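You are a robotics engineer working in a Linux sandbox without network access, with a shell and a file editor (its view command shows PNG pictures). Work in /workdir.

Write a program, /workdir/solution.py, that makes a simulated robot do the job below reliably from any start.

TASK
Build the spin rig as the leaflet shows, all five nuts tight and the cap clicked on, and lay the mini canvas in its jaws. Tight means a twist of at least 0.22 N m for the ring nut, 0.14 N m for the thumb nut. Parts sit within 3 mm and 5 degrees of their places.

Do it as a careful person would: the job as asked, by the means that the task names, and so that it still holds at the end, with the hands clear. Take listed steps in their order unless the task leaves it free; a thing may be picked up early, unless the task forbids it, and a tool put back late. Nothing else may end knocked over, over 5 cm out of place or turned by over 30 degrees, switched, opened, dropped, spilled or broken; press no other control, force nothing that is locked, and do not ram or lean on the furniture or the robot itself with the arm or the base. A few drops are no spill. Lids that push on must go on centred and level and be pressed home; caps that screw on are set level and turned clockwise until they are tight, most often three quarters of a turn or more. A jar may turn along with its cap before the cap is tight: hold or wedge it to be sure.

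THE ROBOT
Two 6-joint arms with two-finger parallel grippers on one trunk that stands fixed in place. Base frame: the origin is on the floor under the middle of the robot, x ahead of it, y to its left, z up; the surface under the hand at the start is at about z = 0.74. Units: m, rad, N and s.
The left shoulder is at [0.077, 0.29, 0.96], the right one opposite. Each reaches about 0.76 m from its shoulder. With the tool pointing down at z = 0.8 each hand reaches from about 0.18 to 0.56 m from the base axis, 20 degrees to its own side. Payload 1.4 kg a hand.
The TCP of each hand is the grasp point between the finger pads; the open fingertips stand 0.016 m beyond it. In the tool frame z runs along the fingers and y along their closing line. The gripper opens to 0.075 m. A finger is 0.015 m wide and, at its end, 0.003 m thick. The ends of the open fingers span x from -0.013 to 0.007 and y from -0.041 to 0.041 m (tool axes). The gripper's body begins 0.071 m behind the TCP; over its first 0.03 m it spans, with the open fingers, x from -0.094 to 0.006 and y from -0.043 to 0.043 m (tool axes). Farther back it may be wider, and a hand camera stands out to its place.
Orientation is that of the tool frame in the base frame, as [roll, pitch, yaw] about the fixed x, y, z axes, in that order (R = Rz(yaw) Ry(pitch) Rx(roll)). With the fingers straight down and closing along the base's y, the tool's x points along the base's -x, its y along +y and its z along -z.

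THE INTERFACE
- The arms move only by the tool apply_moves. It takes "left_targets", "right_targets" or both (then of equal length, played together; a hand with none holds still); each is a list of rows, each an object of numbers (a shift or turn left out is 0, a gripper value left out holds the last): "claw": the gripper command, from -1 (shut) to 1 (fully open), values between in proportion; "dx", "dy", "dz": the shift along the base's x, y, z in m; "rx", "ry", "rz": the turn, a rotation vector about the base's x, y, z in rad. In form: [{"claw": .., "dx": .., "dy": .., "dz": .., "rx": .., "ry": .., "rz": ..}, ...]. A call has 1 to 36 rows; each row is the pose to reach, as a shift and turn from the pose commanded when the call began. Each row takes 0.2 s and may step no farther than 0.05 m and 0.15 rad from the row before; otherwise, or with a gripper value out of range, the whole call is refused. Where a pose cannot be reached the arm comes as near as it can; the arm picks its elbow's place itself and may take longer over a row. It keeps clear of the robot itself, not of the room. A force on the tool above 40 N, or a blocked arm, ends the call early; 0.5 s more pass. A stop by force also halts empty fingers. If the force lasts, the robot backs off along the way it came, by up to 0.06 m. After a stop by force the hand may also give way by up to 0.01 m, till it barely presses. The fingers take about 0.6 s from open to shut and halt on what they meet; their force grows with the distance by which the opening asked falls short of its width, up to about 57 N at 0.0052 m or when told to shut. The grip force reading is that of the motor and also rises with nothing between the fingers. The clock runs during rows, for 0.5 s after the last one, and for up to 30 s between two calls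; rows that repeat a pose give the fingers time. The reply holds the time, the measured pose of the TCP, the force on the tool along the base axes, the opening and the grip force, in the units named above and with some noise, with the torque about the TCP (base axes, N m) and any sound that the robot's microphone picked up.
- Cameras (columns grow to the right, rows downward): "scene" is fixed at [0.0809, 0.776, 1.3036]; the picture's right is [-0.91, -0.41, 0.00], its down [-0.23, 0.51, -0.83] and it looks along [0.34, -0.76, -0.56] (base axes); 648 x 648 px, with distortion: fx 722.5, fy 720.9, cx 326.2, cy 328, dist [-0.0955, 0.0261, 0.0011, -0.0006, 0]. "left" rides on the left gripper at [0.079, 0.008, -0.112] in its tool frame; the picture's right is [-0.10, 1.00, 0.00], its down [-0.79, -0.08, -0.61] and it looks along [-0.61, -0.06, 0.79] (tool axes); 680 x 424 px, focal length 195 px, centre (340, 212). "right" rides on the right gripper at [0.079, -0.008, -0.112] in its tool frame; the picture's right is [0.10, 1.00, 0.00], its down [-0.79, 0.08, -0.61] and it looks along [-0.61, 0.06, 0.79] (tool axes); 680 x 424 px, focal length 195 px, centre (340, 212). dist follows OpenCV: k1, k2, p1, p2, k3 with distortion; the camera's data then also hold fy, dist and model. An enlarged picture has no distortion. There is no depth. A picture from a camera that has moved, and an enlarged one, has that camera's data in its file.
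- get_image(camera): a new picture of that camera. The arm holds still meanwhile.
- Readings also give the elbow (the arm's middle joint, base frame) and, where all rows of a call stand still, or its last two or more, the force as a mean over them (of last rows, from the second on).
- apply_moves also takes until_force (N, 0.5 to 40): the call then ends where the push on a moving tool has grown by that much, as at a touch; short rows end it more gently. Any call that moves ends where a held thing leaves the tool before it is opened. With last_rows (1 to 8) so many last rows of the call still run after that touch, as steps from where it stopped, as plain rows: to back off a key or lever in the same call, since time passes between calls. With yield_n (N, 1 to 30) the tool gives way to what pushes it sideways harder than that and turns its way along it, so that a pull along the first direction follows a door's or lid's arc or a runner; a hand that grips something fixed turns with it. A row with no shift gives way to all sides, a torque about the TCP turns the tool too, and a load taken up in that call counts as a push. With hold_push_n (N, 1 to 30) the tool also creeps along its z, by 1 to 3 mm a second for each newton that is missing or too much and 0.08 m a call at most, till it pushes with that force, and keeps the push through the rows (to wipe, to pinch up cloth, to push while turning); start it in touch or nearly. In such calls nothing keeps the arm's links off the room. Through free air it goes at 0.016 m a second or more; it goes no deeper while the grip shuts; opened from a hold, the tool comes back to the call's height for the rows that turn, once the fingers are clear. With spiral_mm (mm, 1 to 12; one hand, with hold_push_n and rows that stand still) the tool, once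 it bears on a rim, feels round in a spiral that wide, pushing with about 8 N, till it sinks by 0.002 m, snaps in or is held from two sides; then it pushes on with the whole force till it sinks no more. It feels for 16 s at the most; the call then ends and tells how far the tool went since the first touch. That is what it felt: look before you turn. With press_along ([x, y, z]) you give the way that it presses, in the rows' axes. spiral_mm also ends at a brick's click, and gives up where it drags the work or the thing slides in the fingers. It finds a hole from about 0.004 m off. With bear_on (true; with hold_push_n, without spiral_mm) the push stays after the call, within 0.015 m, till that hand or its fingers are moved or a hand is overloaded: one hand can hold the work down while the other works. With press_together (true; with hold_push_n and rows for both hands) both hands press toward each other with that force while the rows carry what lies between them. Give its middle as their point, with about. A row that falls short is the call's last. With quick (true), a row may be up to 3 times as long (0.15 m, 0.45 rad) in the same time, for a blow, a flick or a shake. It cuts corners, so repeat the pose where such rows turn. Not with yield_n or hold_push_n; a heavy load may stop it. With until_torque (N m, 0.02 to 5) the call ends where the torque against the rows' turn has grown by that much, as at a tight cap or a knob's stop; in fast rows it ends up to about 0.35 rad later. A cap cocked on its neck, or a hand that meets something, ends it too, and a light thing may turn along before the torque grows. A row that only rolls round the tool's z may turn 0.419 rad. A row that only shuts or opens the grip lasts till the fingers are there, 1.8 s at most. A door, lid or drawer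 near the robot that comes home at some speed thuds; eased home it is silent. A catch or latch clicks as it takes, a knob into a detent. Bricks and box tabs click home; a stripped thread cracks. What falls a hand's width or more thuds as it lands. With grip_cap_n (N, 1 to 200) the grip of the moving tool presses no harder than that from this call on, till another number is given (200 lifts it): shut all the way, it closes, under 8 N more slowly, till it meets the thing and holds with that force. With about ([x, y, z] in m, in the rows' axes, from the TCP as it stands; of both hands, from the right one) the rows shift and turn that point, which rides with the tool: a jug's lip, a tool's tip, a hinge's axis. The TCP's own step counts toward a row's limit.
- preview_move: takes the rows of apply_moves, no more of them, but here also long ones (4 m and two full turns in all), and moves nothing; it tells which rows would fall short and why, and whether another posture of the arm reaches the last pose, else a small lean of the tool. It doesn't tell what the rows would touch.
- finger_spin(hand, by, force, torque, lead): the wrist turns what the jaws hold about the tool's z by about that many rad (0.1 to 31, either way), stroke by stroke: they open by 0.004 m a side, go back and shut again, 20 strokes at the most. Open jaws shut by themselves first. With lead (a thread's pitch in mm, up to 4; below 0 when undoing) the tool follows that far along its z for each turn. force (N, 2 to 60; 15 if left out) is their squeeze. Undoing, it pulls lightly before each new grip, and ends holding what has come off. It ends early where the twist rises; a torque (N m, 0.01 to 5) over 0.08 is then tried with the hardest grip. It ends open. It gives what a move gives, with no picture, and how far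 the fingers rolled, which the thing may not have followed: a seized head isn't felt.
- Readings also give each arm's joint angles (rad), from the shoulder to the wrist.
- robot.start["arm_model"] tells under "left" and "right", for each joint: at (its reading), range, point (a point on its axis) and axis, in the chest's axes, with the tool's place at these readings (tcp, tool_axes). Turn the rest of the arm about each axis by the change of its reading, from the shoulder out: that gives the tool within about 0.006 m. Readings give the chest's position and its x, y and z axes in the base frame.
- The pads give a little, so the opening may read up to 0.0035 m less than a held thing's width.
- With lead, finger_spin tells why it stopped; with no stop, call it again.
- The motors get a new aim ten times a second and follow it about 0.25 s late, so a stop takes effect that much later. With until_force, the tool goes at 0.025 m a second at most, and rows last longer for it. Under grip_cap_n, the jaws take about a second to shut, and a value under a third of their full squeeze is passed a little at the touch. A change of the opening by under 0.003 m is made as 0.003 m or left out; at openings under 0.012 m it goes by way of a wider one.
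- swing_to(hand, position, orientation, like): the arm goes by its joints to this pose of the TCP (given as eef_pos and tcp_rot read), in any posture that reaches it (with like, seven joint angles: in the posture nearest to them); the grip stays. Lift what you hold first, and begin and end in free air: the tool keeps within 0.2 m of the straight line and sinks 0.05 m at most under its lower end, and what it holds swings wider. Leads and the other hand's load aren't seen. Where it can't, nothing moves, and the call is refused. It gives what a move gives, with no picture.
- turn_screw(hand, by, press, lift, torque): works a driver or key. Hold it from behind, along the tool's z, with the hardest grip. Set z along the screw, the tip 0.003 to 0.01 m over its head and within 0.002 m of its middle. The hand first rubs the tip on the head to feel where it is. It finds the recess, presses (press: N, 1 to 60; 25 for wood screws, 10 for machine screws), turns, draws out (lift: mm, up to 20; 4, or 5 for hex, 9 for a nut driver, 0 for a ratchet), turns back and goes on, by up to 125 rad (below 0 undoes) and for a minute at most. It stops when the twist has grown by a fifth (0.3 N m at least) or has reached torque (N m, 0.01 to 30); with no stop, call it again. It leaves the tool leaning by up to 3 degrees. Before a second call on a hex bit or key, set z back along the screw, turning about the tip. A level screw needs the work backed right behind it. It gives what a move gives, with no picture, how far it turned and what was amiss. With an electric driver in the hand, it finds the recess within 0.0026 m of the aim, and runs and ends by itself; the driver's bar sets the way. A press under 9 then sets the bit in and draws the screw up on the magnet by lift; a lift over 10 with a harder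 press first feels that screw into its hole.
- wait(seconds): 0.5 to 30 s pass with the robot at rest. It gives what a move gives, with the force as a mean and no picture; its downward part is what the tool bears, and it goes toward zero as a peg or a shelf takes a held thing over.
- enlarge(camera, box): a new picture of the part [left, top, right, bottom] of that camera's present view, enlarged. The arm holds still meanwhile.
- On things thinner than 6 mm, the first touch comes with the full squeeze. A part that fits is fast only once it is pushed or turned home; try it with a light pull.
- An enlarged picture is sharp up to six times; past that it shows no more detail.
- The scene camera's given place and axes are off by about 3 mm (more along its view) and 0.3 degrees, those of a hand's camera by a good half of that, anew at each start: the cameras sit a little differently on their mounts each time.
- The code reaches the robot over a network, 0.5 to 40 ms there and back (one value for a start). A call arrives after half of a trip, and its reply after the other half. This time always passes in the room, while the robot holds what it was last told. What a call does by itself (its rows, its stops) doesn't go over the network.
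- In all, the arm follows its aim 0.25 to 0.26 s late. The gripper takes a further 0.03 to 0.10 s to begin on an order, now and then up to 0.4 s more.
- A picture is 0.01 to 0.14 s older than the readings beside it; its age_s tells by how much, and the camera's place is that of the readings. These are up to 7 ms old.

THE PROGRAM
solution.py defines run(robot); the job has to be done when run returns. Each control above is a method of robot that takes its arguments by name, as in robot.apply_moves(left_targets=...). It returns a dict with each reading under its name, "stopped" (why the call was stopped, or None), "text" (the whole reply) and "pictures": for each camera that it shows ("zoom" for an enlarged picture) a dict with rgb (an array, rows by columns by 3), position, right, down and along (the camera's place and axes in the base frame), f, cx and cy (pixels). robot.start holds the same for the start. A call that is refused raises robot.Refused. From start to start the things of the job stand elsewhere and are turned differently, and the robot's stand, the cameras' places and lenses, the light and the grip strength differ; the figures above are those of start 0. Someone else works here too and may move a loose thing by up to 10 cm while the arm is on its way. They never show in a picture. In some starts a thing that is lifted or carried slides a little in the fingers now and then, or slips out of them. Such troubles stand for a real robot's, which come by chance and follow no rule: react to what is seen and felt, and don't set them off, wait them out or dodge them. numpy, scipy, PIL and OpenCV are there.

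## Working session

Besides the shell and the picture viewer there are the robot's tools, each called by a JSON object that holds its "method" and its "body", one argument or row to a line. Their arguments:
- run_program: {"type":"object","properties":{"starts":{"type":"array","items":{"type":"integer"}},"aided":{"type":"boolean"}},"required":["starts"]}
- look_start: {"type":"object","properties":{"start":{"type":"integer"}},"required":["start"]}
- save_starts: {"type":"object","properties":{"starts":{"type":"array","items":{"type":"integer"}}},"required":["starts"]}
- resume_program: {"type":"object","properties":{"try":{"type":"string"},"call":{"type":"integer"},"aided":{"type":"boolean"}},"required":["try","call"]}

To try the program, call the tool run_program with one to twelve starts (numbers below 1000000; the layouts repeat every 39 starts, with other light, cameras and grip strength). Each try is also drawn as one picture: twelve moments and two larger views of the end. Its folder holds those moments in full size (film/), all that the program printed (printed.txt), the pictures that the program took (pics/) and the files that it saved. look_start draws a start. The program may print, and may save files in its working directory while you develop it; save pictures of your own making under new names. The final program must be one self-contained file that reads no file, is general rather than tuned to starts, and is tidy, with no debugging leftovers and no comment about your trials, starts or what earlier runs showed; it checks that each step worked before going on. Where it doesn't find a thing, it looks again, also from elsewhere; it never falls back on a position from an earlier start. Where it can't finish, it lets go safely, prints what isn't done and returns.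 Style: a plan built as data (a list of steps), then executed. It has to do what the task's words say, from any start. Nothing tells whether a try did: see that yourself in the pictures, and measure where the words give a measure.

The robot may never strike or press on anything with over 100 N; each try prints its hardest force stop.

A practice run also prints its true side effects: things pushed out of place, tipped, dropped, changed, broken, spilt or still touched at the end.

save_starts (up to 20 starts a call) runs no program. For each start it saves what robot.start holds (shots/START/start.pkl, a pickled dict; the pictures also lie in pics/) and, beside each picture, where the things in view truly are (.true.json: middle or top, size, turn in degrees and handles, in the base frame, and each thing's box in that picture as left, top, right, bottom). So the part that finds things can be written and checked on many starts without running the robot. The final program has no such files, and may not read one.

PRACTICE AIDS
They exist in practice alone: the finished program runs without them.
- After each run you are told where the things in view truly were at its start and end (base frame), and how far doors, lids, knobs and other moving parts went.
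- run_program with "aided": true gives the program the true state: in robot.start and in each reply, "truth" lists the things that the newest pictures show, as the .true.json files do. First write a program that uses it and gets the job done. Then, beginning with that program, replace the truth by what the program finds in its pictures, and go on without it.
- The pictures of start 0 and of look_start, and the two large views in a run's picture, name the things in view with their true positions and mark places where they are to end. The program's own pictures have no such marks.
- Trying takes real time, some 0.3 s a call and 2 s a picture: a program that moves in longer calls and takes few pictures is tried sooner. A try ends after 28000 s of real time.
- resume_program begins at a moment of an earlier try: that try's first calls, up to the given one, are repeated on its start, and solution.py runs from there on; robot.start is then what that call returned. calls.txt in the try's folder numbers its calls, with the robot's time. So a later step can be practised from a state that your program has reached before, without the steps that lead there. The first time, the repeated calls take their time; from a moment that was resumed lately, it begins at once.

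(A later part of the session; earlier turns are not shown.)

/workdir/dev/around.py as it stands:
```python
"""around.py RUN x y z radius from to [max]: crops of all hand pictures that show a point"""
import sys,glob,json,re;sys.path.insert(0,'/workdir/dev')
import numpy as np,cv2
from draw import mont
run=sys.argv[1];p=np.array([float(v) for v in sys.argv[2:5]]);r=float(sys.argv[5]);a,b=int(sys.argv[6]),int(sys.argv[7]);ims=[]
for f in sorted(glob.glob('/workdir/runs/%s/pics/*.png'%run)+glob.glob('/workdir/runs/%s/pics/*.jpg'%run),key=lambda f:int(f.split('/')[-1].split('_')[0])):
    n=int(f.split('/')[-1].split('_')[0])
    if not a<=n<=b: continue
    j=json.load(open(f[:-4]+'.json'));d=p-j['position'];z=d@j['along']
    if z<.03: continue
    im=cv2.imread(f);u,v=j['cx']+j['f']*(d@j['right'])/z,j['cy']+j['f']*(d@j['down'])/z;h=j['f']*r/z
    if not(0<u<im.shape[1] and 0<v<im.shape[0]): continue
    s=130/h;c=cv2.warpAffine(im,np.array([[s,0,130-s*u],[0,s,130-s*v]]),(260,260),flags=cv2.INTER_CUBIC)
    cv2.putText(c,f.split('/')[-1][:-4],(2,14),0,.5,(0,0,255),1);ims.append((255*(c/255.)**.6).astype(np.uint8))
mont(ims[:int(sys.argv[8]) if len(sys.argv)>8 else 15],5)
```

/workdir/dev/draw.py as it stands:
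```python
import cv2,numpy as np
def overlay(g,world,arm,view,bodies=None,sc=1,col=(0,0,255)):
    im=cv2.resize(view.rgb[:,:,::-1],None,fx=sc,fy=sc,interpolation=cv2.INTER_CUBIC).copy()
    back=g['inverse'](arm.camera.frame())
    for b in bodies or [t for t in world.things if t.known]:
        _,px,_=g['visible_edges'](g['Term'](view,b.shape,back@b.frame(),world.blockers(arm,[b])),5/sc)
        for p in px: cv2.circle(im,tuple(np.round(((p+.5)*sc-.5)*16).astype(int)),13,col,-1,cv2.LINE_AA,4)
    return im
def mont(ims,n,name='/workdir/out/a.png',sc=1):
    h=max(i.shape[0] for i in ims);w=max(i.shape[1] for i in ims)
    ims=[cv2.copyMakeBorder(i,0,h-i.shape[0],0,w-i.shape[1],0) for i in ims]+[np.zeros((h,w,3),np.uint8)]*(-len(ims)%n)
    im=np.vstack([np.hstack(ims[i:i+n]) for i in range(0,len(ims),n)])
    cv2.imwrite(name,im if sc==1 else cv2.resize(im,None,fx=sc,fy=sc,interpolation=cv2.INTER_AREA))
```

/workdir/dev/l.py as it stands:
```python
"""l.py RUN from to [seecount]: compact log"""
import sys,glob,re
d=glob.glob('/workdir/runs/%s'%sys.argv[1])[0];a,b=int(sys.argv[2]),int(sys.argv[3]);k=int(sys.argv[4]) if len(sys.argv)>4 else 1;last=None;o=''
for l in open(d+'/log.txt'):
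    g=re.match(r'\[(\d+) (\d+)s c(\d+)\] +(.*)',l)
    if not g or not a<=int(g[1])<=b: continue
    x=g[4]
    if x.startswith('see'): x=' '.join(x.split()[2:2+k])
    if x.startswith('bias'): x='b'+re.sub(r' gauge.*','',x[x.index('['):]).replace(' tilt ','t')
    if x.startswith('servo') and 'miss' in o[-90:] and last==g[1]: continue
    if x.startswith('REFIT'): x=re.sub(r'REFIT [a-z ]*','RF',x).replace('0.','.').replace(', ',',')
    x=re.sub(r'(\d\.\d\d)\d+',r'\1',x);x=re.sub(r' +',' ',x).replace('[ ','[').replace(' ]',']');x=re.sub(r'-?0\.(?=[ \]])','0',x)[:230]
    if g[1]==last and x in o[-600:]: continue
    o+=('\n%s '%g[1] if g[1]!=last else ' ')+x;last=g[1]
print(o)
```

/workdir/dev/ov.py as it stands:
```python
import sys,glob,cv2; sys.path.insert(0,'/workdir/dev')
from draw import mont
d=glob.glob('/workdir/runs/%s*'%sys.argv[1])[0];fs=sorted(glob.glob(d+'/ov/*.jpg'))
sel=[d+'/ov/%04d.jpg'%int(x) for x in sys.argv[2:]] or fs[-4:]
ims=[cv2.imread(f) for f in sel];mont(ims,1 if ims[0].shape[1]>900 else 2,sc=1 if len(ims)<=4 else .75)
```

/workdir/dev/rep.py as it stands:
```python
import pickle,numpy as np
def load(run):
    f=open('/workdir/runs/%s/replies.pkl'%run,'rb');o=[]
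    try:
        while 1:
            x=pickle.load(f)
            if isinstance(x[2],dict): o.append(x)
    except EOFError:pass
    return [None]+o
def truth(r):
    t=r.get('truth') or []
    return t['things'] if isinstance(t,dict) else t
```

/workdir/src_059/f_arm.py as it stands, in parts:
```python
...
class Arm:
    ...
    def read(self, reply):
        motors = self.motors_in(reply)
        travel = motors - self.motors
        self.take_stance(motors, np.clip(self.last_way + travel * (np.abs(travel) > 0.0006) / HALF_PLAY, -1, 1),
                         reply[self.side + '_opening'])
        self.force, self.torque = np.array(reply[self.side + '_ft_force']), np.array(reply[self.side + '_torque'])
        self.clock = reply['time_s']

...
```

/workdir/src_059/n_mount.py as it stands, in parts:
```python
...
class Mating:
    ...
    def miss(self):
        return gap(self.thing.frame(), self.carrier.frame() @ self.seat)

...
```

```bash
cd /workdir; python dev/l.py 059_start13 272 292 2| cut -c1-330; python dev/ov.py 059_start13 284 290; cp out/a.png out/b.png; python dev/around.py 059_start13 .487 .143 .757 .15 291 330 5; cat > dev/stack.py <<'E'
import cv2,numpy as np
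a,b=cv2.imread('/workdir/out/a.png'),cv2.imread('/workdir/out/b.png');W=max(a.shape[1],b.shape[1])
cv2.imwrite('/workdir/out/a.png',np.vstack([np.pad(x,((0,0),(0,W-x.shape[1]),(0,0))) for x in (b,a)]))
E
python dev/stack.py; python - <<'E'
import sys;sys.path.insert(0,'/workdir/dev')
from rep import *
o=load('059_start13')
for i in range(280,292): print(i,o[i][0],o[i][2].get('left_opening'),o[i][2].get('left_grasp_force'),[(t['centre'],t['yaw'],t['tilt']) for t in truth(o[i][2]) if 'lower' in t['name']])
E
```

```text
275 base:0.91/159:1.6 bar:0.90/290:1.9
276 bar:0.93/288:0.2
279 bar:0.97/250:0.2 servo [-0.7 -0.5 -0.4] tilt 0.2
281 bar:0.96/214:0.1 servo [0.3 -0.5 0.4] tilt 0.3
282 shut 29.2 of 30.0
284 bar:0.95/181:0.4 in hand [0 -0.1 -0.5 -0.3 -0.3 0.1] place cost 0.14
286 ! apply_moves {} stopped in row 23 (left hand): the held thing left the tool; the commanded pose is now the measured one
290 bar:0.16/313:1.7 base:0.95/118:2.6 kept lower bar [0.15, 0.18, 0.17, 0.13, 0.15, 0.15, 0.2, 0.15, 0.2, 0.18] [0 0 0 0 0 0] TROUBLE EXC Dropped('the lower bar is not on the rig') @ slip_on:18 leave:165 check_seat:30
292 bar:0.87/194:1.7 base:0.93/119:1.5
280 apply_moves 0.0419 0.1 [([0.444, 0.225, 0.753], 15.0, 0)]
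281 enlarge None None [([0.444, 0.225, 0.753], 15.0, 0)]
282 apply_moves 0.0292 50.9 [([0.444, 0.225, 0.754], 15.0, 0)]
283 apply_moves 0.0292 50.7 [([0.441, 0.208, 0.8], 15.0, 1)]
284 enlarge None None [([0.441, 0.208, 0.8], 15.0, 1)]
285 apply_moves 0.0292 50.6 [([0.441, 0.208, 0.8], 15.0, 1)]
286 apply_moves 0.0 35.0 [([0.487, 0.143, 0.757], -39.0, 13)]
287 swing_to 0.0 35.5 [([0.487, 0.143, 0.757], -39.0, 13)]
288 apply_moves 0.0259 0.0 [([0.487, 0.143, 0.757], -39.0, 13)]
289 apply_moves 0.0259 0.0 [([0.487, 0.143, 0.757], -39.0, 13)]
290 enlarge None None [([0.487, 0.143, 0.757], -39.0, 13)]
291 apply_moves 0.0259 0.0 [([0.487, 0.143, 0.757], -39.0, 13)]
```

View /workdir/out/a.png

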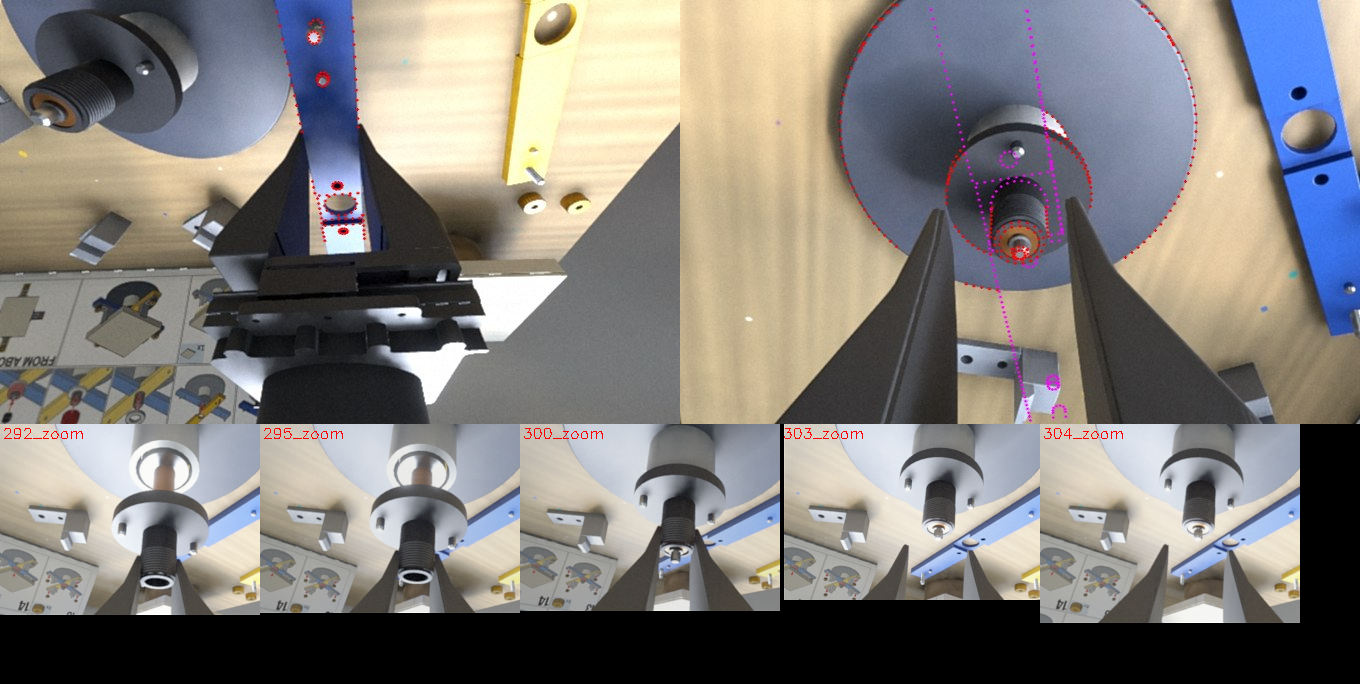

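```bash
cd /workdir; grep -h "left the tool\|thud" runs/059_*/log.txt runs/056_*/log.txt | cut -c1-150; python dev/l.py 059_start10 118 130 1| cut -c1-200; echo; python dev/l.py 059_start39 695 760 2 | cut -c1-210
```

```text
[125 321s c144]   ! apply_moves {} stopped in row 6 (right hand): the held thing left the tool; the commanded pose is now the measured one
[286 418s c104]   ! apply_moves {} stopped in row 23 (left hand): the held thing left the tool; the commanded pose is now the measured one
[1787 2426s c321]   ! apply_moves {'quick': True} stopped in row 8 (right hand): the held thing left the tool; the commanded pose is now the measured 
[1803 2448s c324]   ! apply_moves {'quick': True} stopped in row 8 (right hand): the held thing left the tool; the commanded pose is now the measured 
[1821 2473s c327]   ! apply_moves {'quick': True} stopped in row 8 (right hand): the held thing left the tool; the commanded pose is now the measured 
[1835 2494s c329]   ! apply_moves {'quick': True} stopped in row 8 (right hand): the held thing left the tool; the commanded pose is now the measured 
[1849 2515s c332]   ! apply_moves {'quick': True} stopped in row 8 (right hand): the held thing left the tool; the commanded pose is now the measured 
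[1869 2541s c335]   ! apply_moves {'quick': True} stopped in row 8 (right hand): the held thing left the tool; the commanded pose is now the measured 
[754 1078s c158]   ! apply_moves {} heard: thud, thud
[730 1137s c141]   ! apply_moves {} heard: thud | stops so far: 3, the hardest at 40 N
[601 904s c114]   ! apply_moves {} heard: thud | stops so far: 2, the hardest at 50 N
[101 166s c54]   ! apply_moves {} stopped in row 5 (left hand): the held thing left the tool; the commanded pose is now the measured one
[222 348s c69]   ! apply_moves {} stopped in row 6 (left hand): the held thing left the tool; the commanded pose is now the measured one
[689 1026s c137]   ! apply_moves {} heard: thud, thud

119 cage:0.90/126:0.4 servo [0.5 -0.1 0.4] tilt 0.3
121 cage:0.86/152:0.4 servo [-0.3 -0.2 -0.2] tilt 0.2
122 shut 31.1 of 32.0
124 cage:0.91/137:0.4 in hand [-0.4 0.2 -0.8 -0.6 2.2 -0.2] place cost 0.45
125 ! apply_moves {} stopped in row 6 (right hand): the held thing left the tool; the commanded pose is now the measured one
129 cage:0.00/0:1.3 kept ball cage [0.0, 0.0, 0.0, 0.0, 0.0, 0.0, 0.0, 0.0, 0.0, 0.0, 0.0, 0.0, 0.0] [0 0 0 0 0 0] TROUBLE EXC Dropped('the ball cage is not on the rig') @ slip_on:18 leave:165 check_s


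695 nut:0.95/62:1.1 jaw:0.82/246:0.6 miss [-0.9 1.1 22.4 1.1 -0.6 -0.1] b[-18.2 -9.3 14.3]t0
697 nut:0.93/60:0.7 jaw:0.81/237:0.9 miss [0.3 0.1 13.5 0.2 -0.3 -0.3] b[-16.9 -10.3 5.1]t0
698 sank 6.9 [0 -0.5 8.4 0 -0.1 0]
699 nut:0.93/60:0.5 jaw:0.85/226:1.2 miss [-0.4 0.6 8.9 0.2 0.5 -0.3] b[-17.3 -10.5 0.4]t1
700 sank 4.0 [0.2 -0.5 4.8 0 0 0.2]
701 nut:0.92/59:0.4 jaw:0.81/227:3.1 miss [-0.3 0.2 8.2 -1.2 1.7 0.2] b[-17.1 -10.4 -0.2]t3
704 nut:0.28/85:2.4 jaw:0.79/214:2.3 kept thumb nut [0.28, 0.47, 0.44] [0 0 0 0 0 0] SITS thumb nut [0 0 6. 0 0 0] spin 0 3.32 0.0
707 bar:0.77/137:0.6 base:0.98/64:0.4
708 nut:0.35/84:0.9 bar:0.91/233:0.4 kept thumb nut [0.35, 0.51, 0.51] [0 0 0 0 0 0]
711 bar:0.91/244:0.7 base:0.86/84:0.7 servo [-0.5 -0.4 -1.1] tilt 0.1
713 bar:0.89/226:0.8 base:0.87/78:0.8 servo [0.6 0 -4.4] tilt 1.0
715 bar:0.89/220:0.4 base:0.84/77:0.3 servo [1. 0.6 -3.7] tilt 1.5
717 bar:0.89/212:0.8 base:0.84/74:1.0 servo [0.3 2.2 -2.] tilt 1.0
719 bar:0.88/214:0.1 base:0.85/72:0.1 servo [0.2 2.3 -1.4] tilt 0.5
720 shut 10.9 of 19.6 TROUBLE EXC Trouble('the thumb nut is not between the fingers as it should be') @ screw_on:27 tighten:127 stroke:87 shut_on:164
722 spin 0 3.41 0.0
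726 bar:0.84/161:0.1 base:0.99/75:0.6
727 nut:0.34/85:1.0 bar:0.97/197:0.1 kept thumb nut [0.33, 0.44, 0.45] [0 0 0 0 0 0]
730 bar:0.98/209:0.8 base:0.94/63:0.9 servo [-0.3 0.2 0.9] tilt 0.3
732 bar:0.96/164:0.1 base:0.95/59:0.1 servo [-0.4 -0.5 -0.8] tilt 0.4
733 shut 10.7 of 19.6
735 spin 0 3.23 0.0
739 bar:0.72/143:0.5 base:0.95/63:0.6
740 nut:0.31/85:0.4 bar:0.90/230:0.2 kept thumb nut [0.31, 0.47, 0.32] [0 0 0 0 0 0]
743 bar:0.91/243:0.5 base:0.81/85:0.7 servo [0.7 -1.1 1.4] tilt 0.2
745 bar:0.87/216:0.4 base:0.81/79:0.6 servo [1.6 -1.5 -4.3] tilt 1.3
747 bar:0.86/207:0.8 base:0.87/78:0.9 servo [2.4 -0.4 0] tilt 1.6
749 bar:0.86/209:0.3 base:0.88/78:0.5 servo [1.8 1. 0.6] tilt 0.4
751 bar:0.84/212:0.4 base:0.85/78:0.3 servo [1.8 1.3 0.5] tilt 0.3
752 shut 10.7 of 19.6 TROUBLE EXC Trouble('the thumb nut is not between the fingers as it should be') @ screw_on:27 tighten:127 stroke:87 shut_on:164
754 ! apply_moves {} heard: thud, thud spin 0 3.17 0.0
757 bar:0.79/153:0.7 base:0.99/74:0.4
758 nut:0.26/85:0.8 bar:0.95/177:0.2 kept thumb nut [0.25, 0.36, 0.34] [0 0 0 0 0 0] TROUBLE EXC Dropped('the thumb nut is not on the rig') @ screw_on:27 tighten:122 check_seat:30 direct 0.90 0.0 approach thumb
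760 bar:0.77/93:1.4 bar:0.75/79:1.4
```

```bash
cd /workdir; python dev/ov.py 059_start39 699 701 704 708
```

```text
(no output)
```

View /workdir/out/a.png

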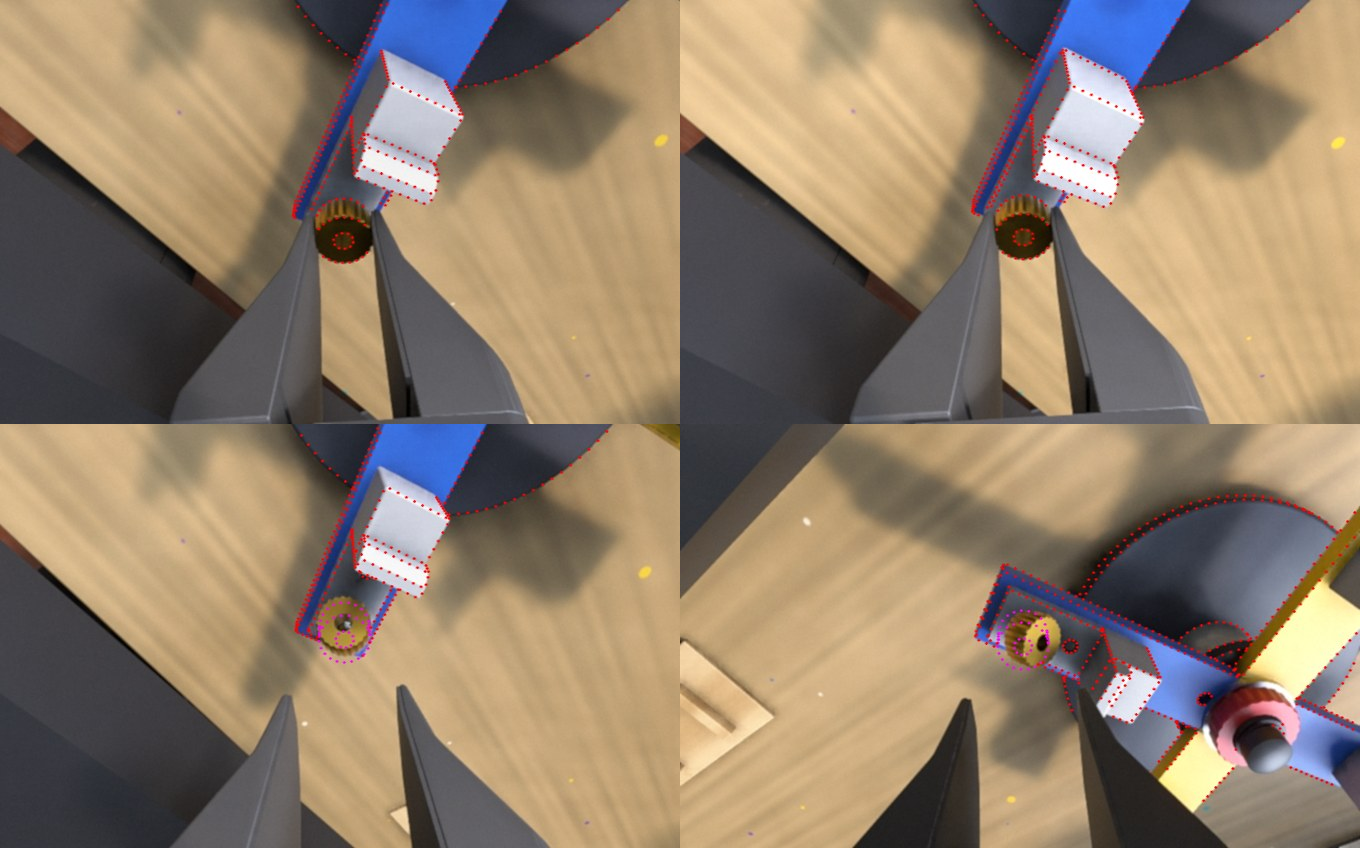

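```bash
cd /workdir; cat > /tmp/a.py <<'E'
import glob,re,collections
st=collections.defaultdict(list)
for d in sorted(glob.glob('runs/059_*')):
    L=open(d+'/log.txt').read().splitlines();miss=None;sup=None
    for i,l in enumerate(L):
        if ' miss [' in l: miss=[float(x) for x in l.split('miss [')[1].rstrip(']').split()]
        if ' sank ' in l and 'thumb' not in step and 'jaw' not in step: miss=[float(x) for x in l.split('[')[2].rstrip(']').split()]
        if 'STEP' in l: step=l
        if '  see ' in l: sup=l.split()[5].split(':')[1]
        if 'SITS' in l: st[l.split('SITS ')[1].split(' [')[0]].append('%s:%.1f,%s'%(d.split('start')[1],miss[2],sup[1:] if sup[0]=='0' else sup))
for k,v in st.items(): print(k,' '.join(v))
E
python /tmp/a.py; python dev/l.py 059_start16 1540 1610 2 | cut -c1-210
```

```text
bearing washer 10:3.3,.84/107 10:4.6,.86/100 11:2.1,.85/110 11:1.1,.99/80 12:1.6,.89/109 12:2.0,.93/111 13:2.2,.82/99 13:2.5,.77/106 14:3.4,.89/112 14:4.6,.87/85 15:3.6,.82/112 15:-0.3,.96/112 16:5.8,.68/100 16:2.7,.89/104 17:1.3,.75/102 17:3.0,.95/110 18:4.2,.94/112 18:1.9,.94/109 19:2.8,.80/109 19:0.1,.95/109 39:3.9,.70/101 39:2.3,.86/76 9:2.1,.72/105 9:1.5,.83/100
ball cage 10:-1.1,.94/106 11:2.9,.93/111 12:1.8,.92/106 13:1.0,.93/103 14:4.1,.88/109 15:1.9,1.00/109 16:1.0,.92/98 17:1.5,.82/103 18:4.5,.92/110 19:3.3,.85/107 39:3.6,.93/96 9:0.6,.94/107
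bush 10:-0.2,.97/71 11:0.1,.97/76 12:-0.1,.97/80 13:-0.6,.96/73 14:-0.1,.99/95 15:-0.1,.93/74 16:-0.8,.96/74 17:0.8,.97/70 18:0.4,.98/81 19:0.2,.99/73 39:0.1,.92/75 9:0.3,.96/81
splash sleeve 10:1.1,.98/230 11:1.4,.99/233 12:1.5,.99/236 13:1.4,.98/230 14:1.1,.99/235 15:1.6,.97/233 16:2.1,.98/197 17:2.1,.97/231 18:1.7,.99/233 19:1.2,.97/231 39:1.4,.95/227 9:1.7,.99/222
hub 10:0.3,.93/295 11:0.1,.93/314 12:0.5,.97/316 13:-0.0,.81/322 14:-0.9,.97/317 15:-0.0,.93/322 16:0.0,.88/325 17:2.2,.85/308 18:1.9,.94/326 19:0.4,.95/318 39:1.1,.89/326 9:0.6,.92/325
lower bar 10:-0.1,.97/346 11:-0.5,.96/276 12:0.4,.98/271 14:-0.7,.98/343 15:-0.4,.96/268 16:0.0,.98/236 17:0.1,.95/347 18:-0.1,.98/270 19:-0.3,.98/274 39:-0.4,.94/269 9:0.0,.97/343
upper bar 10:-0.3,.99/261 11:-0.2,.99/275 12:0.3,.97/256 14:-0.6,.99/360 15:-0.2,.99/297 16:-0.1,.97/394 17:-0.2,.98/301 18:-0.2,.96/270 19:0.1,1.00/264 39:0.5,1.00/275 9:-0.6,.98/359
wide washer 10:3.1,.96/117 11:4.8,.92/137 12:3.3,.92/145 14:3.1,.93/137 15:1.5,.88/138 16:5.5,.92/145 17:3.5,.90/145 18:4.4,.91/139 19:3.1,.83/151 39:3.4,.98/128 9:4.4,.88/142
ring nut 10:5.3,.83/146 12:4.8,.95/149 14:4.7,.93/147 15:5.4,.86/148 16:3.8,.99/162 17:5.4,.91/148 18:5.3,.91/146 19:4.6,.96/153 39:5.7,.85/151 9:5.0,.94/161
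jaw 10:2.0,.89/247 10:0.8,.93/251 10:2.0,.87/248 10:2.0,.89/280 12:1.7,.88/246 12:0.6,.90/259 12:2.2,.92/144 12:0.6,.87/203 15:0.4,.85/231 15:1.5,.90/241 15:2.1,.84/247 15:1.3,.92/287 16:1.2,.85/246 16:2.0,.77/213 16:2.1,.83/282 16:0.1,.87/149 17:1.0,.88/254 17:0.7,.94/249 17:1.8,.87/287 17:2.2,.91/278 18:0.2,.89/272 18:1.1,.90/240 18:2.1,.94/172 18:1.0,.97/237 19:1.2,.93/266 19:1.9,.84/277 19:0.9,.96/280 19:0.8,.94/270 39:1.8,.84/249 39:0.4,.88/258 39:0.5,.79/208 39:2.1,.90/260 9:0.7,.94/269 9:1.9,.93/255 9:2.0,.86/272 9:2.1,.93/242
thumb nut 10:6.4,.88/83 10:5.7,.86/84 10:8.3,.80/65 12:6.9,.89/83 12:8.0,.88/84 12:5.1,.63/82 12:7.4,.98/46 15:5.6,.74/84 15:5.0,.81/84 15:6.9,.92/83 15:7.9,.97/63 16:7.1,.90/84 16:7.0,.81/86 16:6.6,.85/84 16:6.5,.83/84 16:6.0,.64/84 17:6.6,.81/83 17:6.5,.88/83 17:7.0,.83/72 18:6.3,.69/83 18:6.4,.85/84 18:5.9,.92/84 19:6.2,.88/83 19:7.1,.88/84 19:6.1,.88/84 19:7.4,.86/84 39:8.2,.28/85 39:4.4,.79/84 39:5.3,.81/84 39:5.5,.81/83 9:7.4,.76/84 9:4.5,.92/83
canvas 12:0.3,.93/123 15:1.3,.90/114 19:0.7,.94/94

1540 NEAR base False [0 0] [1. 0.7]
1543 bar:0.78/130:0.8 bar:0.85/136:0.8
1545 bar:0.86/43:1.0 canvas:1.00/89:0.9
1547 board:0.87/162:2.9 bar:0.73/30:2.3
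1549 bar:0.69/72:1.7 bar:0.87/83:1.7
1551 bar:0.97/102:3.1 bar:0.92/87:3.1
1553 board:0.78/108:4.3 bar:0.85/34:3.2
1556 board:0.85/158:2.7 canvas:0.94/138:1.7
1558 bar:0.76/160:0.4 bar:0.79/135:0.4
1560 bar:0.68/75:1.1 bar:0.82/61:1.1
1562 board:0.93/201:1.0 bar:0.70/66:1.8
1564 bar:0.82/114:1.8 bar:0.84/116:1.8
1566 board:0.90/164:1.0 bar:0.71/59:1.1
1569 canvas:0.96/114:3.1 bar:0.81/58:3.8
1571 canvas:0.84/138:2.0
1573 canvas:0.99/99:3.0
1575 bar:0.90/125:0.9 bar:0.84/126:0.9
1578 bar:0.92/85:1.7 jaw:0.87/69:1.8
1580 bar:0.11/72:5.7 jaw:0.41/115:5.2
1582 bar:0.93/96:3.1 bar:0.89/95:3.1
1584 bar:0.22/166:1.5 bar:0.31/114:1.4
1587 canvas:0.91/219:2.4
1589 board:0.82/114:2.9 bar:0.92/25:2.0
1591 canvas:1.00/50:0.5
1593 bar:0.78/74:1.2 bar:0.71/63:1.2
1596 bar:0.27/115:5.8 board:0.60/163:8.2
1598 board:0.72/173:7.2 bar:0.22/36:7.2
1600 board:0.91/197:0.9 bar:0.82/61:0.8
1602 bar:0.99/122:2.0 bar:0.93/110:2.1
1603 TROUBLE EXC Trouble('the base was not found') @ screw_on:27 tighten:129 roll_back:113 close_in:143 servo:64 <lambda>:143 inspect:79 watch_rig:57 find_again:146 spin 1 3.34 0.0
1606 bar:0.61/139:9.4 bar:0.58/91:9.4
1607 nut:0.22/83:1.3 bar:0.80/224:1.7 RF[.23,.81,.82] [-5. .4 .6 -. -.8 .] TROUBLE EXC Trouble('the thumb nut does not lie on its seat') @ screw_on:27 tighten:122 check_seat:24 direct 0.80 0.0 approach thumb nu
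1610 bar:0.84/171:6.0 bar:0.92/132:6.0
```

```bash
cd /workdir; grep -n "STEP 21" runs/059_start16/log.txt; python dev/l.py 059_start16 1440 1540 2 | cut -c1-150 | awk 'NR<14 || NR>48'; python dev/l.py 059_start16 1607 1803 1 | grep -v "^[0-9]* [a-z]*:[0-9./:]*\( servo.*\)\?$" | cut -c1-150; python dev/ov.py 059_start16 1536 1539 1607 1785
```

```text
1540:[1447 1922s c273] STEP 21 screw on (thumb nut)

1444 twist [0.0, 0.0, 0.03, 0.13, 0.25, 0.24, 0.24, 0.2, 0.13, 0.1, 0.08, 0.15, 0.19, 0.26, 0.33, 0.33]
1447 bar:0.97/126:0.8 jaw:0.86/172:13.8 TIGHT 6.54 -0.03 STEP 21 screw on (thumb nut) direct 1.54 0.0 approach thumb nut left cost 1.54 7
1452 bar:0.90/30:1.9 bar:0.67/12:1.9
1453 nut:0.76/112:0.2
1456 nut:0.81/128:0.1 servo [-0.3 -0.4 -0.5] tilt 0.3
1458 nut:0.81/144:0.4 servo [-0.7 0.2 0] tilt 0.3
1459 shut 18.5 of 19.6
1461 nut:0.92/101:0.4 in hand [0 0 -0.7 -0.1 0.3 0] place cost 0.31
1464 bar:0.83/183:1.7 bar:0.72/118:1.8
1465 nut:0.97/64:0.0 bar:0.86/207:0.9 miss [-3.8 0.7 22.8 0.9 0.5 -0.8] b[-21.1 -11.4 14.4]t0
1467 nut:0.97/64:0.1 bar:0.87/109:1.2 miss [-2.4 4. 11.8 -0.2 0.3 -1.8] b[-18.6 -8.6 3.8]t0
1469 nut:0.95/64:0.1 bar:0.90/213:0.9 miss [0.8 1.3 16.2 -0.1 -0.4 -0.5] b[-15.9 -11.8 7.8]t0
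1531 bar:0.93/203:0.3 base:0.84/80:0.4 servo [-0.1 0.2 -2.7] tilt 0.3
1532 shut 19.0 of 19.6
1533 brisk 135 Tz 0.03 h 5.8 [7.3 0.3 -0.4] w 19.0
1536 bar:0.71/217:8.2 base:0.33/81:9.3 RIG? 0 0.51
1537 bar:0.26/205:2.8 base:0.28/83:2.8 RIG? 1 0.33
1538 scan -8.0 76.24
1539 bar:0.36/211:1.9 base:0.34/85:2.2 RIG? 2 0.33
1540 NEAR base False [0 0] [1. 0.7]

1607 nut:0.22/83:1.3 RF[.23,.81,.82] [-5. .4 .6 -. -.8 .] TROUBLE EXC Trouble('the thumb nut does not lie on its seat') @ screw_on:27 tighten:122 chec
1611 nut:0.83/113:4.6 approach thumb nut right cost 0.83 0
1615 nut:0.70/110:0.8 kept thumb nut [0.7, 0.66] [0.3 0.2 -0.7 -0.2 0.3 0]
1618 nut:0.74/124:1.1 kept thumb nut [0.74, 0.72] [0 0 -0.1 0.3 0.2 0] servo [-1.5 -0.6 -1.] tilt 0.5
1620 nut:0.59/140:0.9 kept thumb nut [0.6, 0.55] [-0.1 0 0 0.3 0.4 0] servo [-1. 0.6 0.5] tilt 0.9
1621 shut 18.9 of 19.6
1622 ! apply_moves {} heard: pop
1623 nut:0.67/94:0.4 kept thumb nut [0.7, 0.8, 0.68, 0.76, 0.4, 0.58, 0.56, 0.62, 0.49, 0.51] [0.1 0.1 -0.2 -0.3 -1.4 0] in hand [1.3 0.1 -0.8 -0.3 -0
1626 nut:0.75/61:0.1 miss [-0.5 0.6 14.2 -1.2 1.2 1.9] b[2.9 -22.1 -1.7]t4
1628 nut:0.80/61:0.1 miss [-0.1 -0.1 7. 1.2 1.6 0.9] b[3.2 -21.2 -2.1]t3
1630 nut:0.80/60:0.1 miss [0 -0.1 6.7 0.6 1.5 1.] b[2.6 -21.2 -0.9]t4
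1632 nut:0.82/60:0.2 miss [0 -0.2 6.7 0.1 1.3 1.3] b[2.7 -21.8 -1.7]t4
1634 nut:0.80/59:0.1 miss [0 -0.2 6.6 -0.3 1.3 1.6] b[1.5 -21.1 -1.6]t4
1636 nut:0.78/59:0.1 miss [0 -0.4 6.5 0.3 1.6 1.7] b[0.5 -21.9 -1.7]t4
1638 nut:0.81/59:0.1 miss [-0.1 -0.3 6.4 0.2 1.7 2.] b[-0.1 -22. -1.4]t4
1640 sank 4.0 [-4.3 -0.4 4.8 -0.2 1.1 0]
1641 nut:0.83/59:0.2 miss [-0.1 -0.4 6. 0 1.5 2.] b[0 -21.4 -1.8]t4
1644 nut:0.64/84:1.7 kept thumb nut [0.64, 0.65, 0.74] [0 0 0.1 0 0 0] SITS thumb nut [0 0 6. 0 0 0] spin 1 3.50 0.0
1658 shut 18.9 of 19.6
1659 brisk 120 Tz 0.07 h 6.0 [6.7 -0.3 -1.1] w 18.9
1665 shut 19.0 of 19.6
1666 brisk 120 Tz 0.05 h 5.7 [6.7 -0.2 -0.9] w 19.0
1674 shut 19.0 of 19.6
1675 brisk 120 Tz 0.06 h 5.4 [7.1 2. -1.6] w 19.0
1681 shut 19.0 of 19.6
1682 brisk 120 Tz 0.08 h 5.0 [7.9 0.1 -2.1] w 19.0
1688 shut 19.0 of 19.6
1689 brisk 120 Tz 0.02 h 4.7 [7.4 0.5 -1.5] w 19.0
1697 shut 19.0 of 19.6
1698 brisk 120 Tz 0.05 h 4.4 [6.2 -1.1 -2.2] w 19.0
1706 shut 19.0 of 19.6
1707 brisk 120 Tz 0.05 h 4.0 [7.2 2.5 -1.6] w 19.0
1715 shut 19.0 of 19.6
1716 brisk 120 Tz 0.07 h 3.7 [7.2 -0.2 -0.5] w 19.0
1722 shut 18.9 of 19.6
1723 brisk 120 Tz 0.04 h 3.3 [7.4 -0.1 -2.2] w 18.9
1729 shut 18.7 of 19.6
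1730 brisk 120 Tz 0.07 h 3.0 [7.2 0.4 -0.3] w 18.7
1736 shut 18.9 of 19.6
1737 brisk 120 Tz 0.06 h 2.7 [6.8 -1.1 -1.3] w 18.9
1745 shut 18.6 of 19.6
1746 brisk 120 Tz 0.07 h 2.3 [7.7 0.5 -1.6] w 18.6
1754 shut 18.6 of 19.6
1755 brisk 120 Tz 0.06 h 2.0 [5.7 -0.9 -1.2] w 18.6
1762 shut 18.6 of 19.6
1763 brisk 120 Tz 0.07 h 2.1 [5.9 -1.3 -1.3] w 18.6
1771 shut 18.7 of 19.6
1772 brisk 120 Tz 0.02 h 1.7 [7. -0.5 -1.2] w 18.7
1778 shut 18.7 of 19.6
1779 brisk 120 Tz 0.14 h 1.4 [6.9 -1.2 -0.7] w 19.2
1786 shut 18.6 of 19.6
1787 ! apply_moves {'quick': True} stopped in row 8 (right hand): the held thing left the tool; the commanded pose is now the measured one TROUBLE EXC
1790 spin 1 3.59 0.0
1802 shut 18.6 of 19.6
1803 ! apply_moves {'quick': True} stopped in row 8 (right hand): the held thing left the tool; the commanded pose is now the measured one
```

View /workdir/out/a.png

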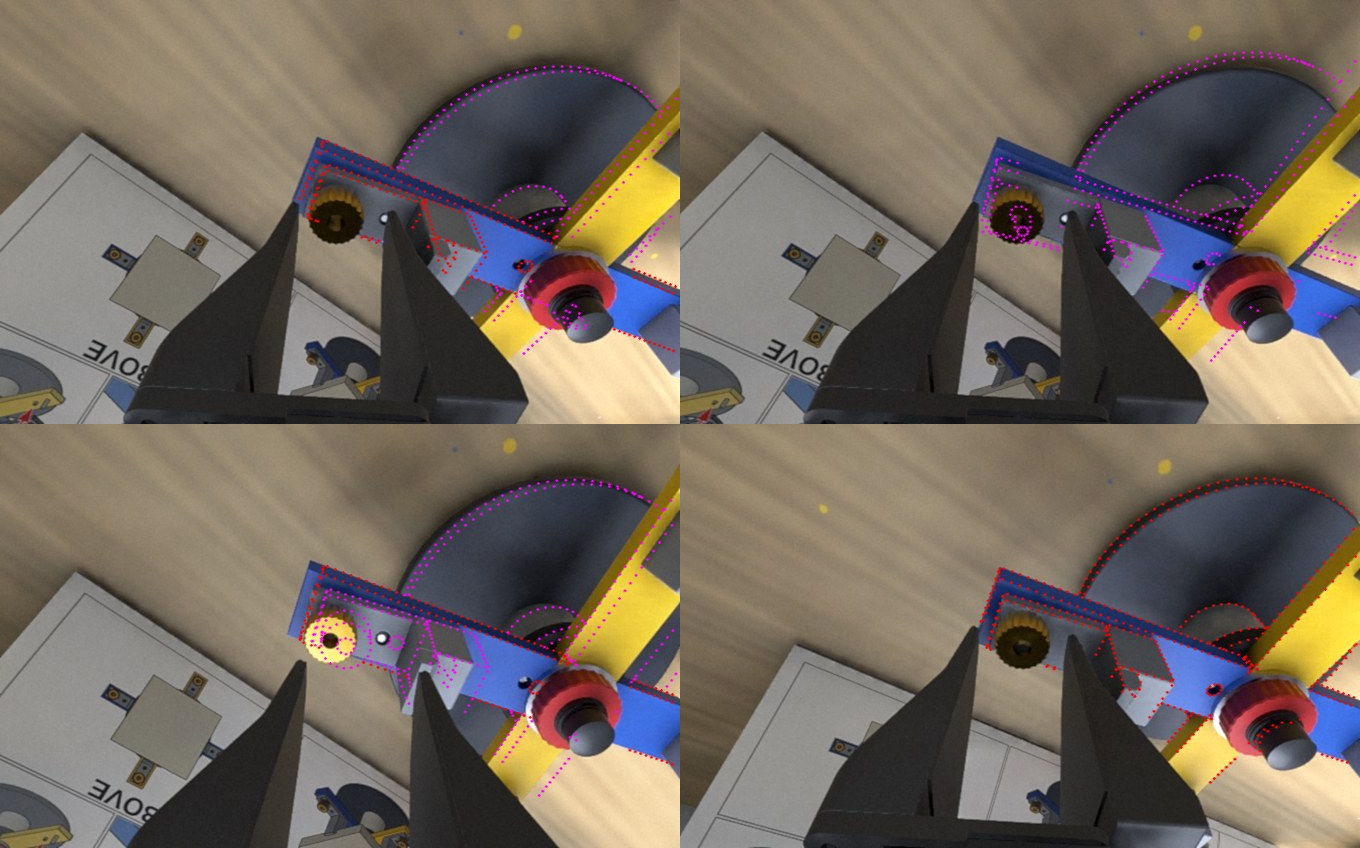

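```bash
cd /workdir; python dev/l.py 059_start16 1470 1531 6 | cut -c1-170; python - <<'E'
import sys;sys.path.insert(0,'/workdir/dev')
from rep import *
o=load('059_start16');last=None
for i in range(1,len(o)):
    b=[t['centre'] for t in truth(o[i][2]) if 'base' in t['name']]
    if b and b[0]!=last: last=b[0];print(i,last,end='; ')
print(o[1622][2]['text'][-300:])
E
```

```text
1471 nut:0.97/64:0.1 bar:0.90/215:0.3 bar:0.82/103:0.2 base:0.69/36:0.2 jaw:0.86/301:0.2 hub:0.88/52:0.1 miss [1.2 0.6 16.5 -0.2 -0.2 0.1] b[-15.5 -12.4 8.2]t0
1472 sank 6.9 [1.3 0.1 9.1 -0.3 -0.4 0.1]
1473 nut:0.95/64:0.1 bar:0.89/98:0.6 bar:0.91/202:0.7 base:0.68/38:0.5 jaw:0.81/289:2.6 hub:0.86/65:0.5 miss [1. 1.6 11.8 -1.3 0.4 -0.7] b[-15.1 -10.8 3.]t1
1474 sank 6.9 [4. -1.1 13.1 -0.9 -0.6 0.5]
1475 nut:0.97/62:0.1 bar:0.85/101:0.5 bar:0.85/199:0.6 base:0.59/39:0.2 jaw:0.80/293:3.0 hub:0.84/62:0.4 miss [1.2 1.4 11.7 -0.1 -0.9 -1.7] b[-15.3 -11.7 3.2]t1
1476 swept [-1.7 1.7 7.7 0.1 1.1 -0.3]
1477 sank 6.9 [-1.5 0 4.6 0 0.1 0.1]
1478 nut:1.00/64:0.5 bar:0.81/91:0.7 bar:0.92/194:0.7 base:0.60/43:0.6 jaw:0.85/292:1.6 hub:1.00/52:0.6 miss [-1.4 0.5 6.7 -0.6 0.7 0] b[-16.7 -13.2 -2.8]t2
1479 sank 4.0 [0.9 -1.7 5.4 -0.4 0 -0.2]
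1480 nut:0.98/61:0.1 bar:0.80/96:0.5 bar:0.91/194:0.5 base:0.57/42:0.6 jaw:0.77/297:2.8 hub:0.91/66:0.5 miss [-1.2 0.2 6.5 -0.2 0.4 -1.8] b[-16.3 -12.6 -2.6]t2
1483 nut:0.83/84:0.7 bar:0.89/173:0.8 bar:0.86/193:0.8 base:0.67/36:0.8 jaw:0.81/309:1.0 hub:0.91/35:0.8 SITS thumb nut [-0.1 0 6.2 -0.1 0 0] spin 1 4.14 59.99 turn rotor
1487 bar:0.88/118:0.6 board:0.79/265:1.0 base:0.96/75:0.6 bar:0.92/106:0.6 jaw:0.84/115:0.6 hub:0.73/15:0.6
1490 bar:0.93/220:0.3 base:0.91/97:0.3 bar:0.98/128:0.4 jaw:0.75/270:0.7 hub:0.78/40:0.4 jaw:0.90/156:0.4 servo [1. -0.2 0.1] tilt 0.4
1492 bar:0.87/192:0.1 base:0.88/92:0.1 bar:0.97/96:0.1 jaw:0.73/305:0.4 hub:0.93/28:0.2 sleeve:1.00/12:0.2 servo [1.1 -0.1 -0.4] tilt 0.3
1493 shut 29.6 of 30.0
1497 bar:0.97/238:0.5 base:0.91/97:0.6 bar:0.96/165:0.5 jaw:0.83/226:0.5 hub:0.79/33:0.5 jaw:0.88/178:0.4
1501 bar:0.25/143:4.0 base:0.49/65:4.4 bar:0.84/91:4.0 jaw:0.40/110:3.6 jaw:0.47/116:3.8 hub:0.30/23:4.0
1502 nut:0.89/80:7.7 bar:0.36/233:4.5 base:0.44/80:4.6 bar:0.37/153:4.3 jaw:0.80/237:7.9 hub:0.36/50:4.4 RIG? 0 0.43
1503 nut:0.86/79:7.7 bar:0.31/232:3.5 base:0.51/82:2.8 bar:0.83/149:3.4 jaw:0.64/239:6.4 hub:0.32/50:3.1
1506 bar:0.32/227:2.7 base:0.30/79:3.0 bar:0.34/151:2.7 hub:0.32/41:2.7 jaw:0.52/169:6.2 sleeve:0.21/24:2.9 RIG? 0 0.35
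1507 bar:0.36/229:1.5 base:0.24/80:1.6 bar:0.28/159:1.5 hub:0.33/43:1.5 jaw:0.58/149:9.2 sleeve:0.26/23:1.5 RIG? 1 0.35
1508 scan 0.0 74.25
1509 bar:0.39/226:3.6 base:0.37/82:3.6 bar:0.27/158:3.6 jaw:0.40/138:11.8 hub:0.26/39:3.4 sleeve:0.25/24:3.4 servo [0.6 2.3 0.1] tilt 4.4
1511 bar:0.79/226:7.3 base:0.40/84:7.6 bar:0.45/128:7.3 jaw:0.44/222:3.5 hub:0.36/44:7.3 sleeve:0.46/24:7.4 servo [-1.1 2.2 1.] tilt 2.9
1513 bar:0.83/230:1.2 base:0.41/81:1.2 bar:0.42/144:1.2 jaw:0.45/226:0.7 hub:0.39/31:1.2 sleeve:0.33/24:1.1 servo [-0.2 -0.1 0.8] tilt 0.5
1515 bar:0.75/204:1.8 base:0.41/81:1.9 bar:0.47/122:1.9 hub:0.26/31:1.9 jaw:0.47/220:1.3 sleeve:0.33/27:1.8 servo [-1.7 -0.5 -2.9] tilt 0.1
1517 bar:0.78/197:0.6 base:0.41/80:0.8 bar:0.21/117:0.6 hub:0.21/29:0.6 jaw:0.46/209:0.5 sleeve:0.30/27:0.8 RIG? 0 0.55
1518 bar:0.39/196:1.4 base:0.43/83:0.8 bar:0.29/130:1.4 hub:0.14/43:1.3 jaw:0.44/178:4.8 sleeve:0.22/27:0.8 RIG? 1 0.36
1519 scan 1.0 133.47
1520 bar:0.76/199:1.8 base:0.42/80:1.6 bar:0.48/115:1.8 hub:0.29/31:1.9 jaw:0.45/207:2.1 sleeve:0.33/27:1.5 servo [-0.1 0 0.6] tilt 0.3
1521 shut 18.6 of 19.6
1522 brisk 135 Tz 0.08 h 6.2 [7.2 0 0.6] w 18.6
1525 bar:0.90/201:7.1 base:0.93/86:7.6 bar:0.78/128:7.1 hub:0.72/47:7.2 jaw:0.84/127:10.5 sleeve:0.97/29:7.4 servo [9.3 1.1 1.4] tilt 2.5
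1527 bar:0.95/210:2.9 base:0.95/81:2.8 bar:0.87/123:2.9 hub:0.67/48:2.8 jaw:0.83/197:3.0 sleeve:0.93/27:2.7 servo [2.1 -1. -2.6] tilt 0.3
1529 bar:0.92/208:2.0 base:0.90/79:1.9 bar:0.85/119:2.0 hub:0.81/48:1.9 jaw:0.81/235:1.8 sleeve:0.96/28:1.8 servo [-4. -2.3 -1.9] tilt 0.9
1531 bar:0.93/203:0.3 base:0.84/80:0.4 bar:0.86/118:0.4 hub:0.71/38:0.3 jaw:0.81/210:0.5 sleeve:0.93/27:0.4 servo [-0.1 0.2 -2.7] tilt 0.3
1 [0.492, -0.127, 0.786]; 1622 [0.489, -0.125, 0.79]; 1624 [0.49, -0.128, 0.786]; e: 40.1
right_joint angles: [0.068, 0.876, 0.0, 1.052, 1.15, 1.562, 0.927]
right_elbow: [0.2818, -0.2849, 1.129]
right joints allow a turn about the tool's z of: [1.047, -3.142]
chest position: [0.0002, 0.0002, 0.9599]
chest axes: [[1.0, 0.0, -0.0002], [0.0, 1.0, 0.0], [0.0002, 0.0, 1.0]]
heard: pop
```

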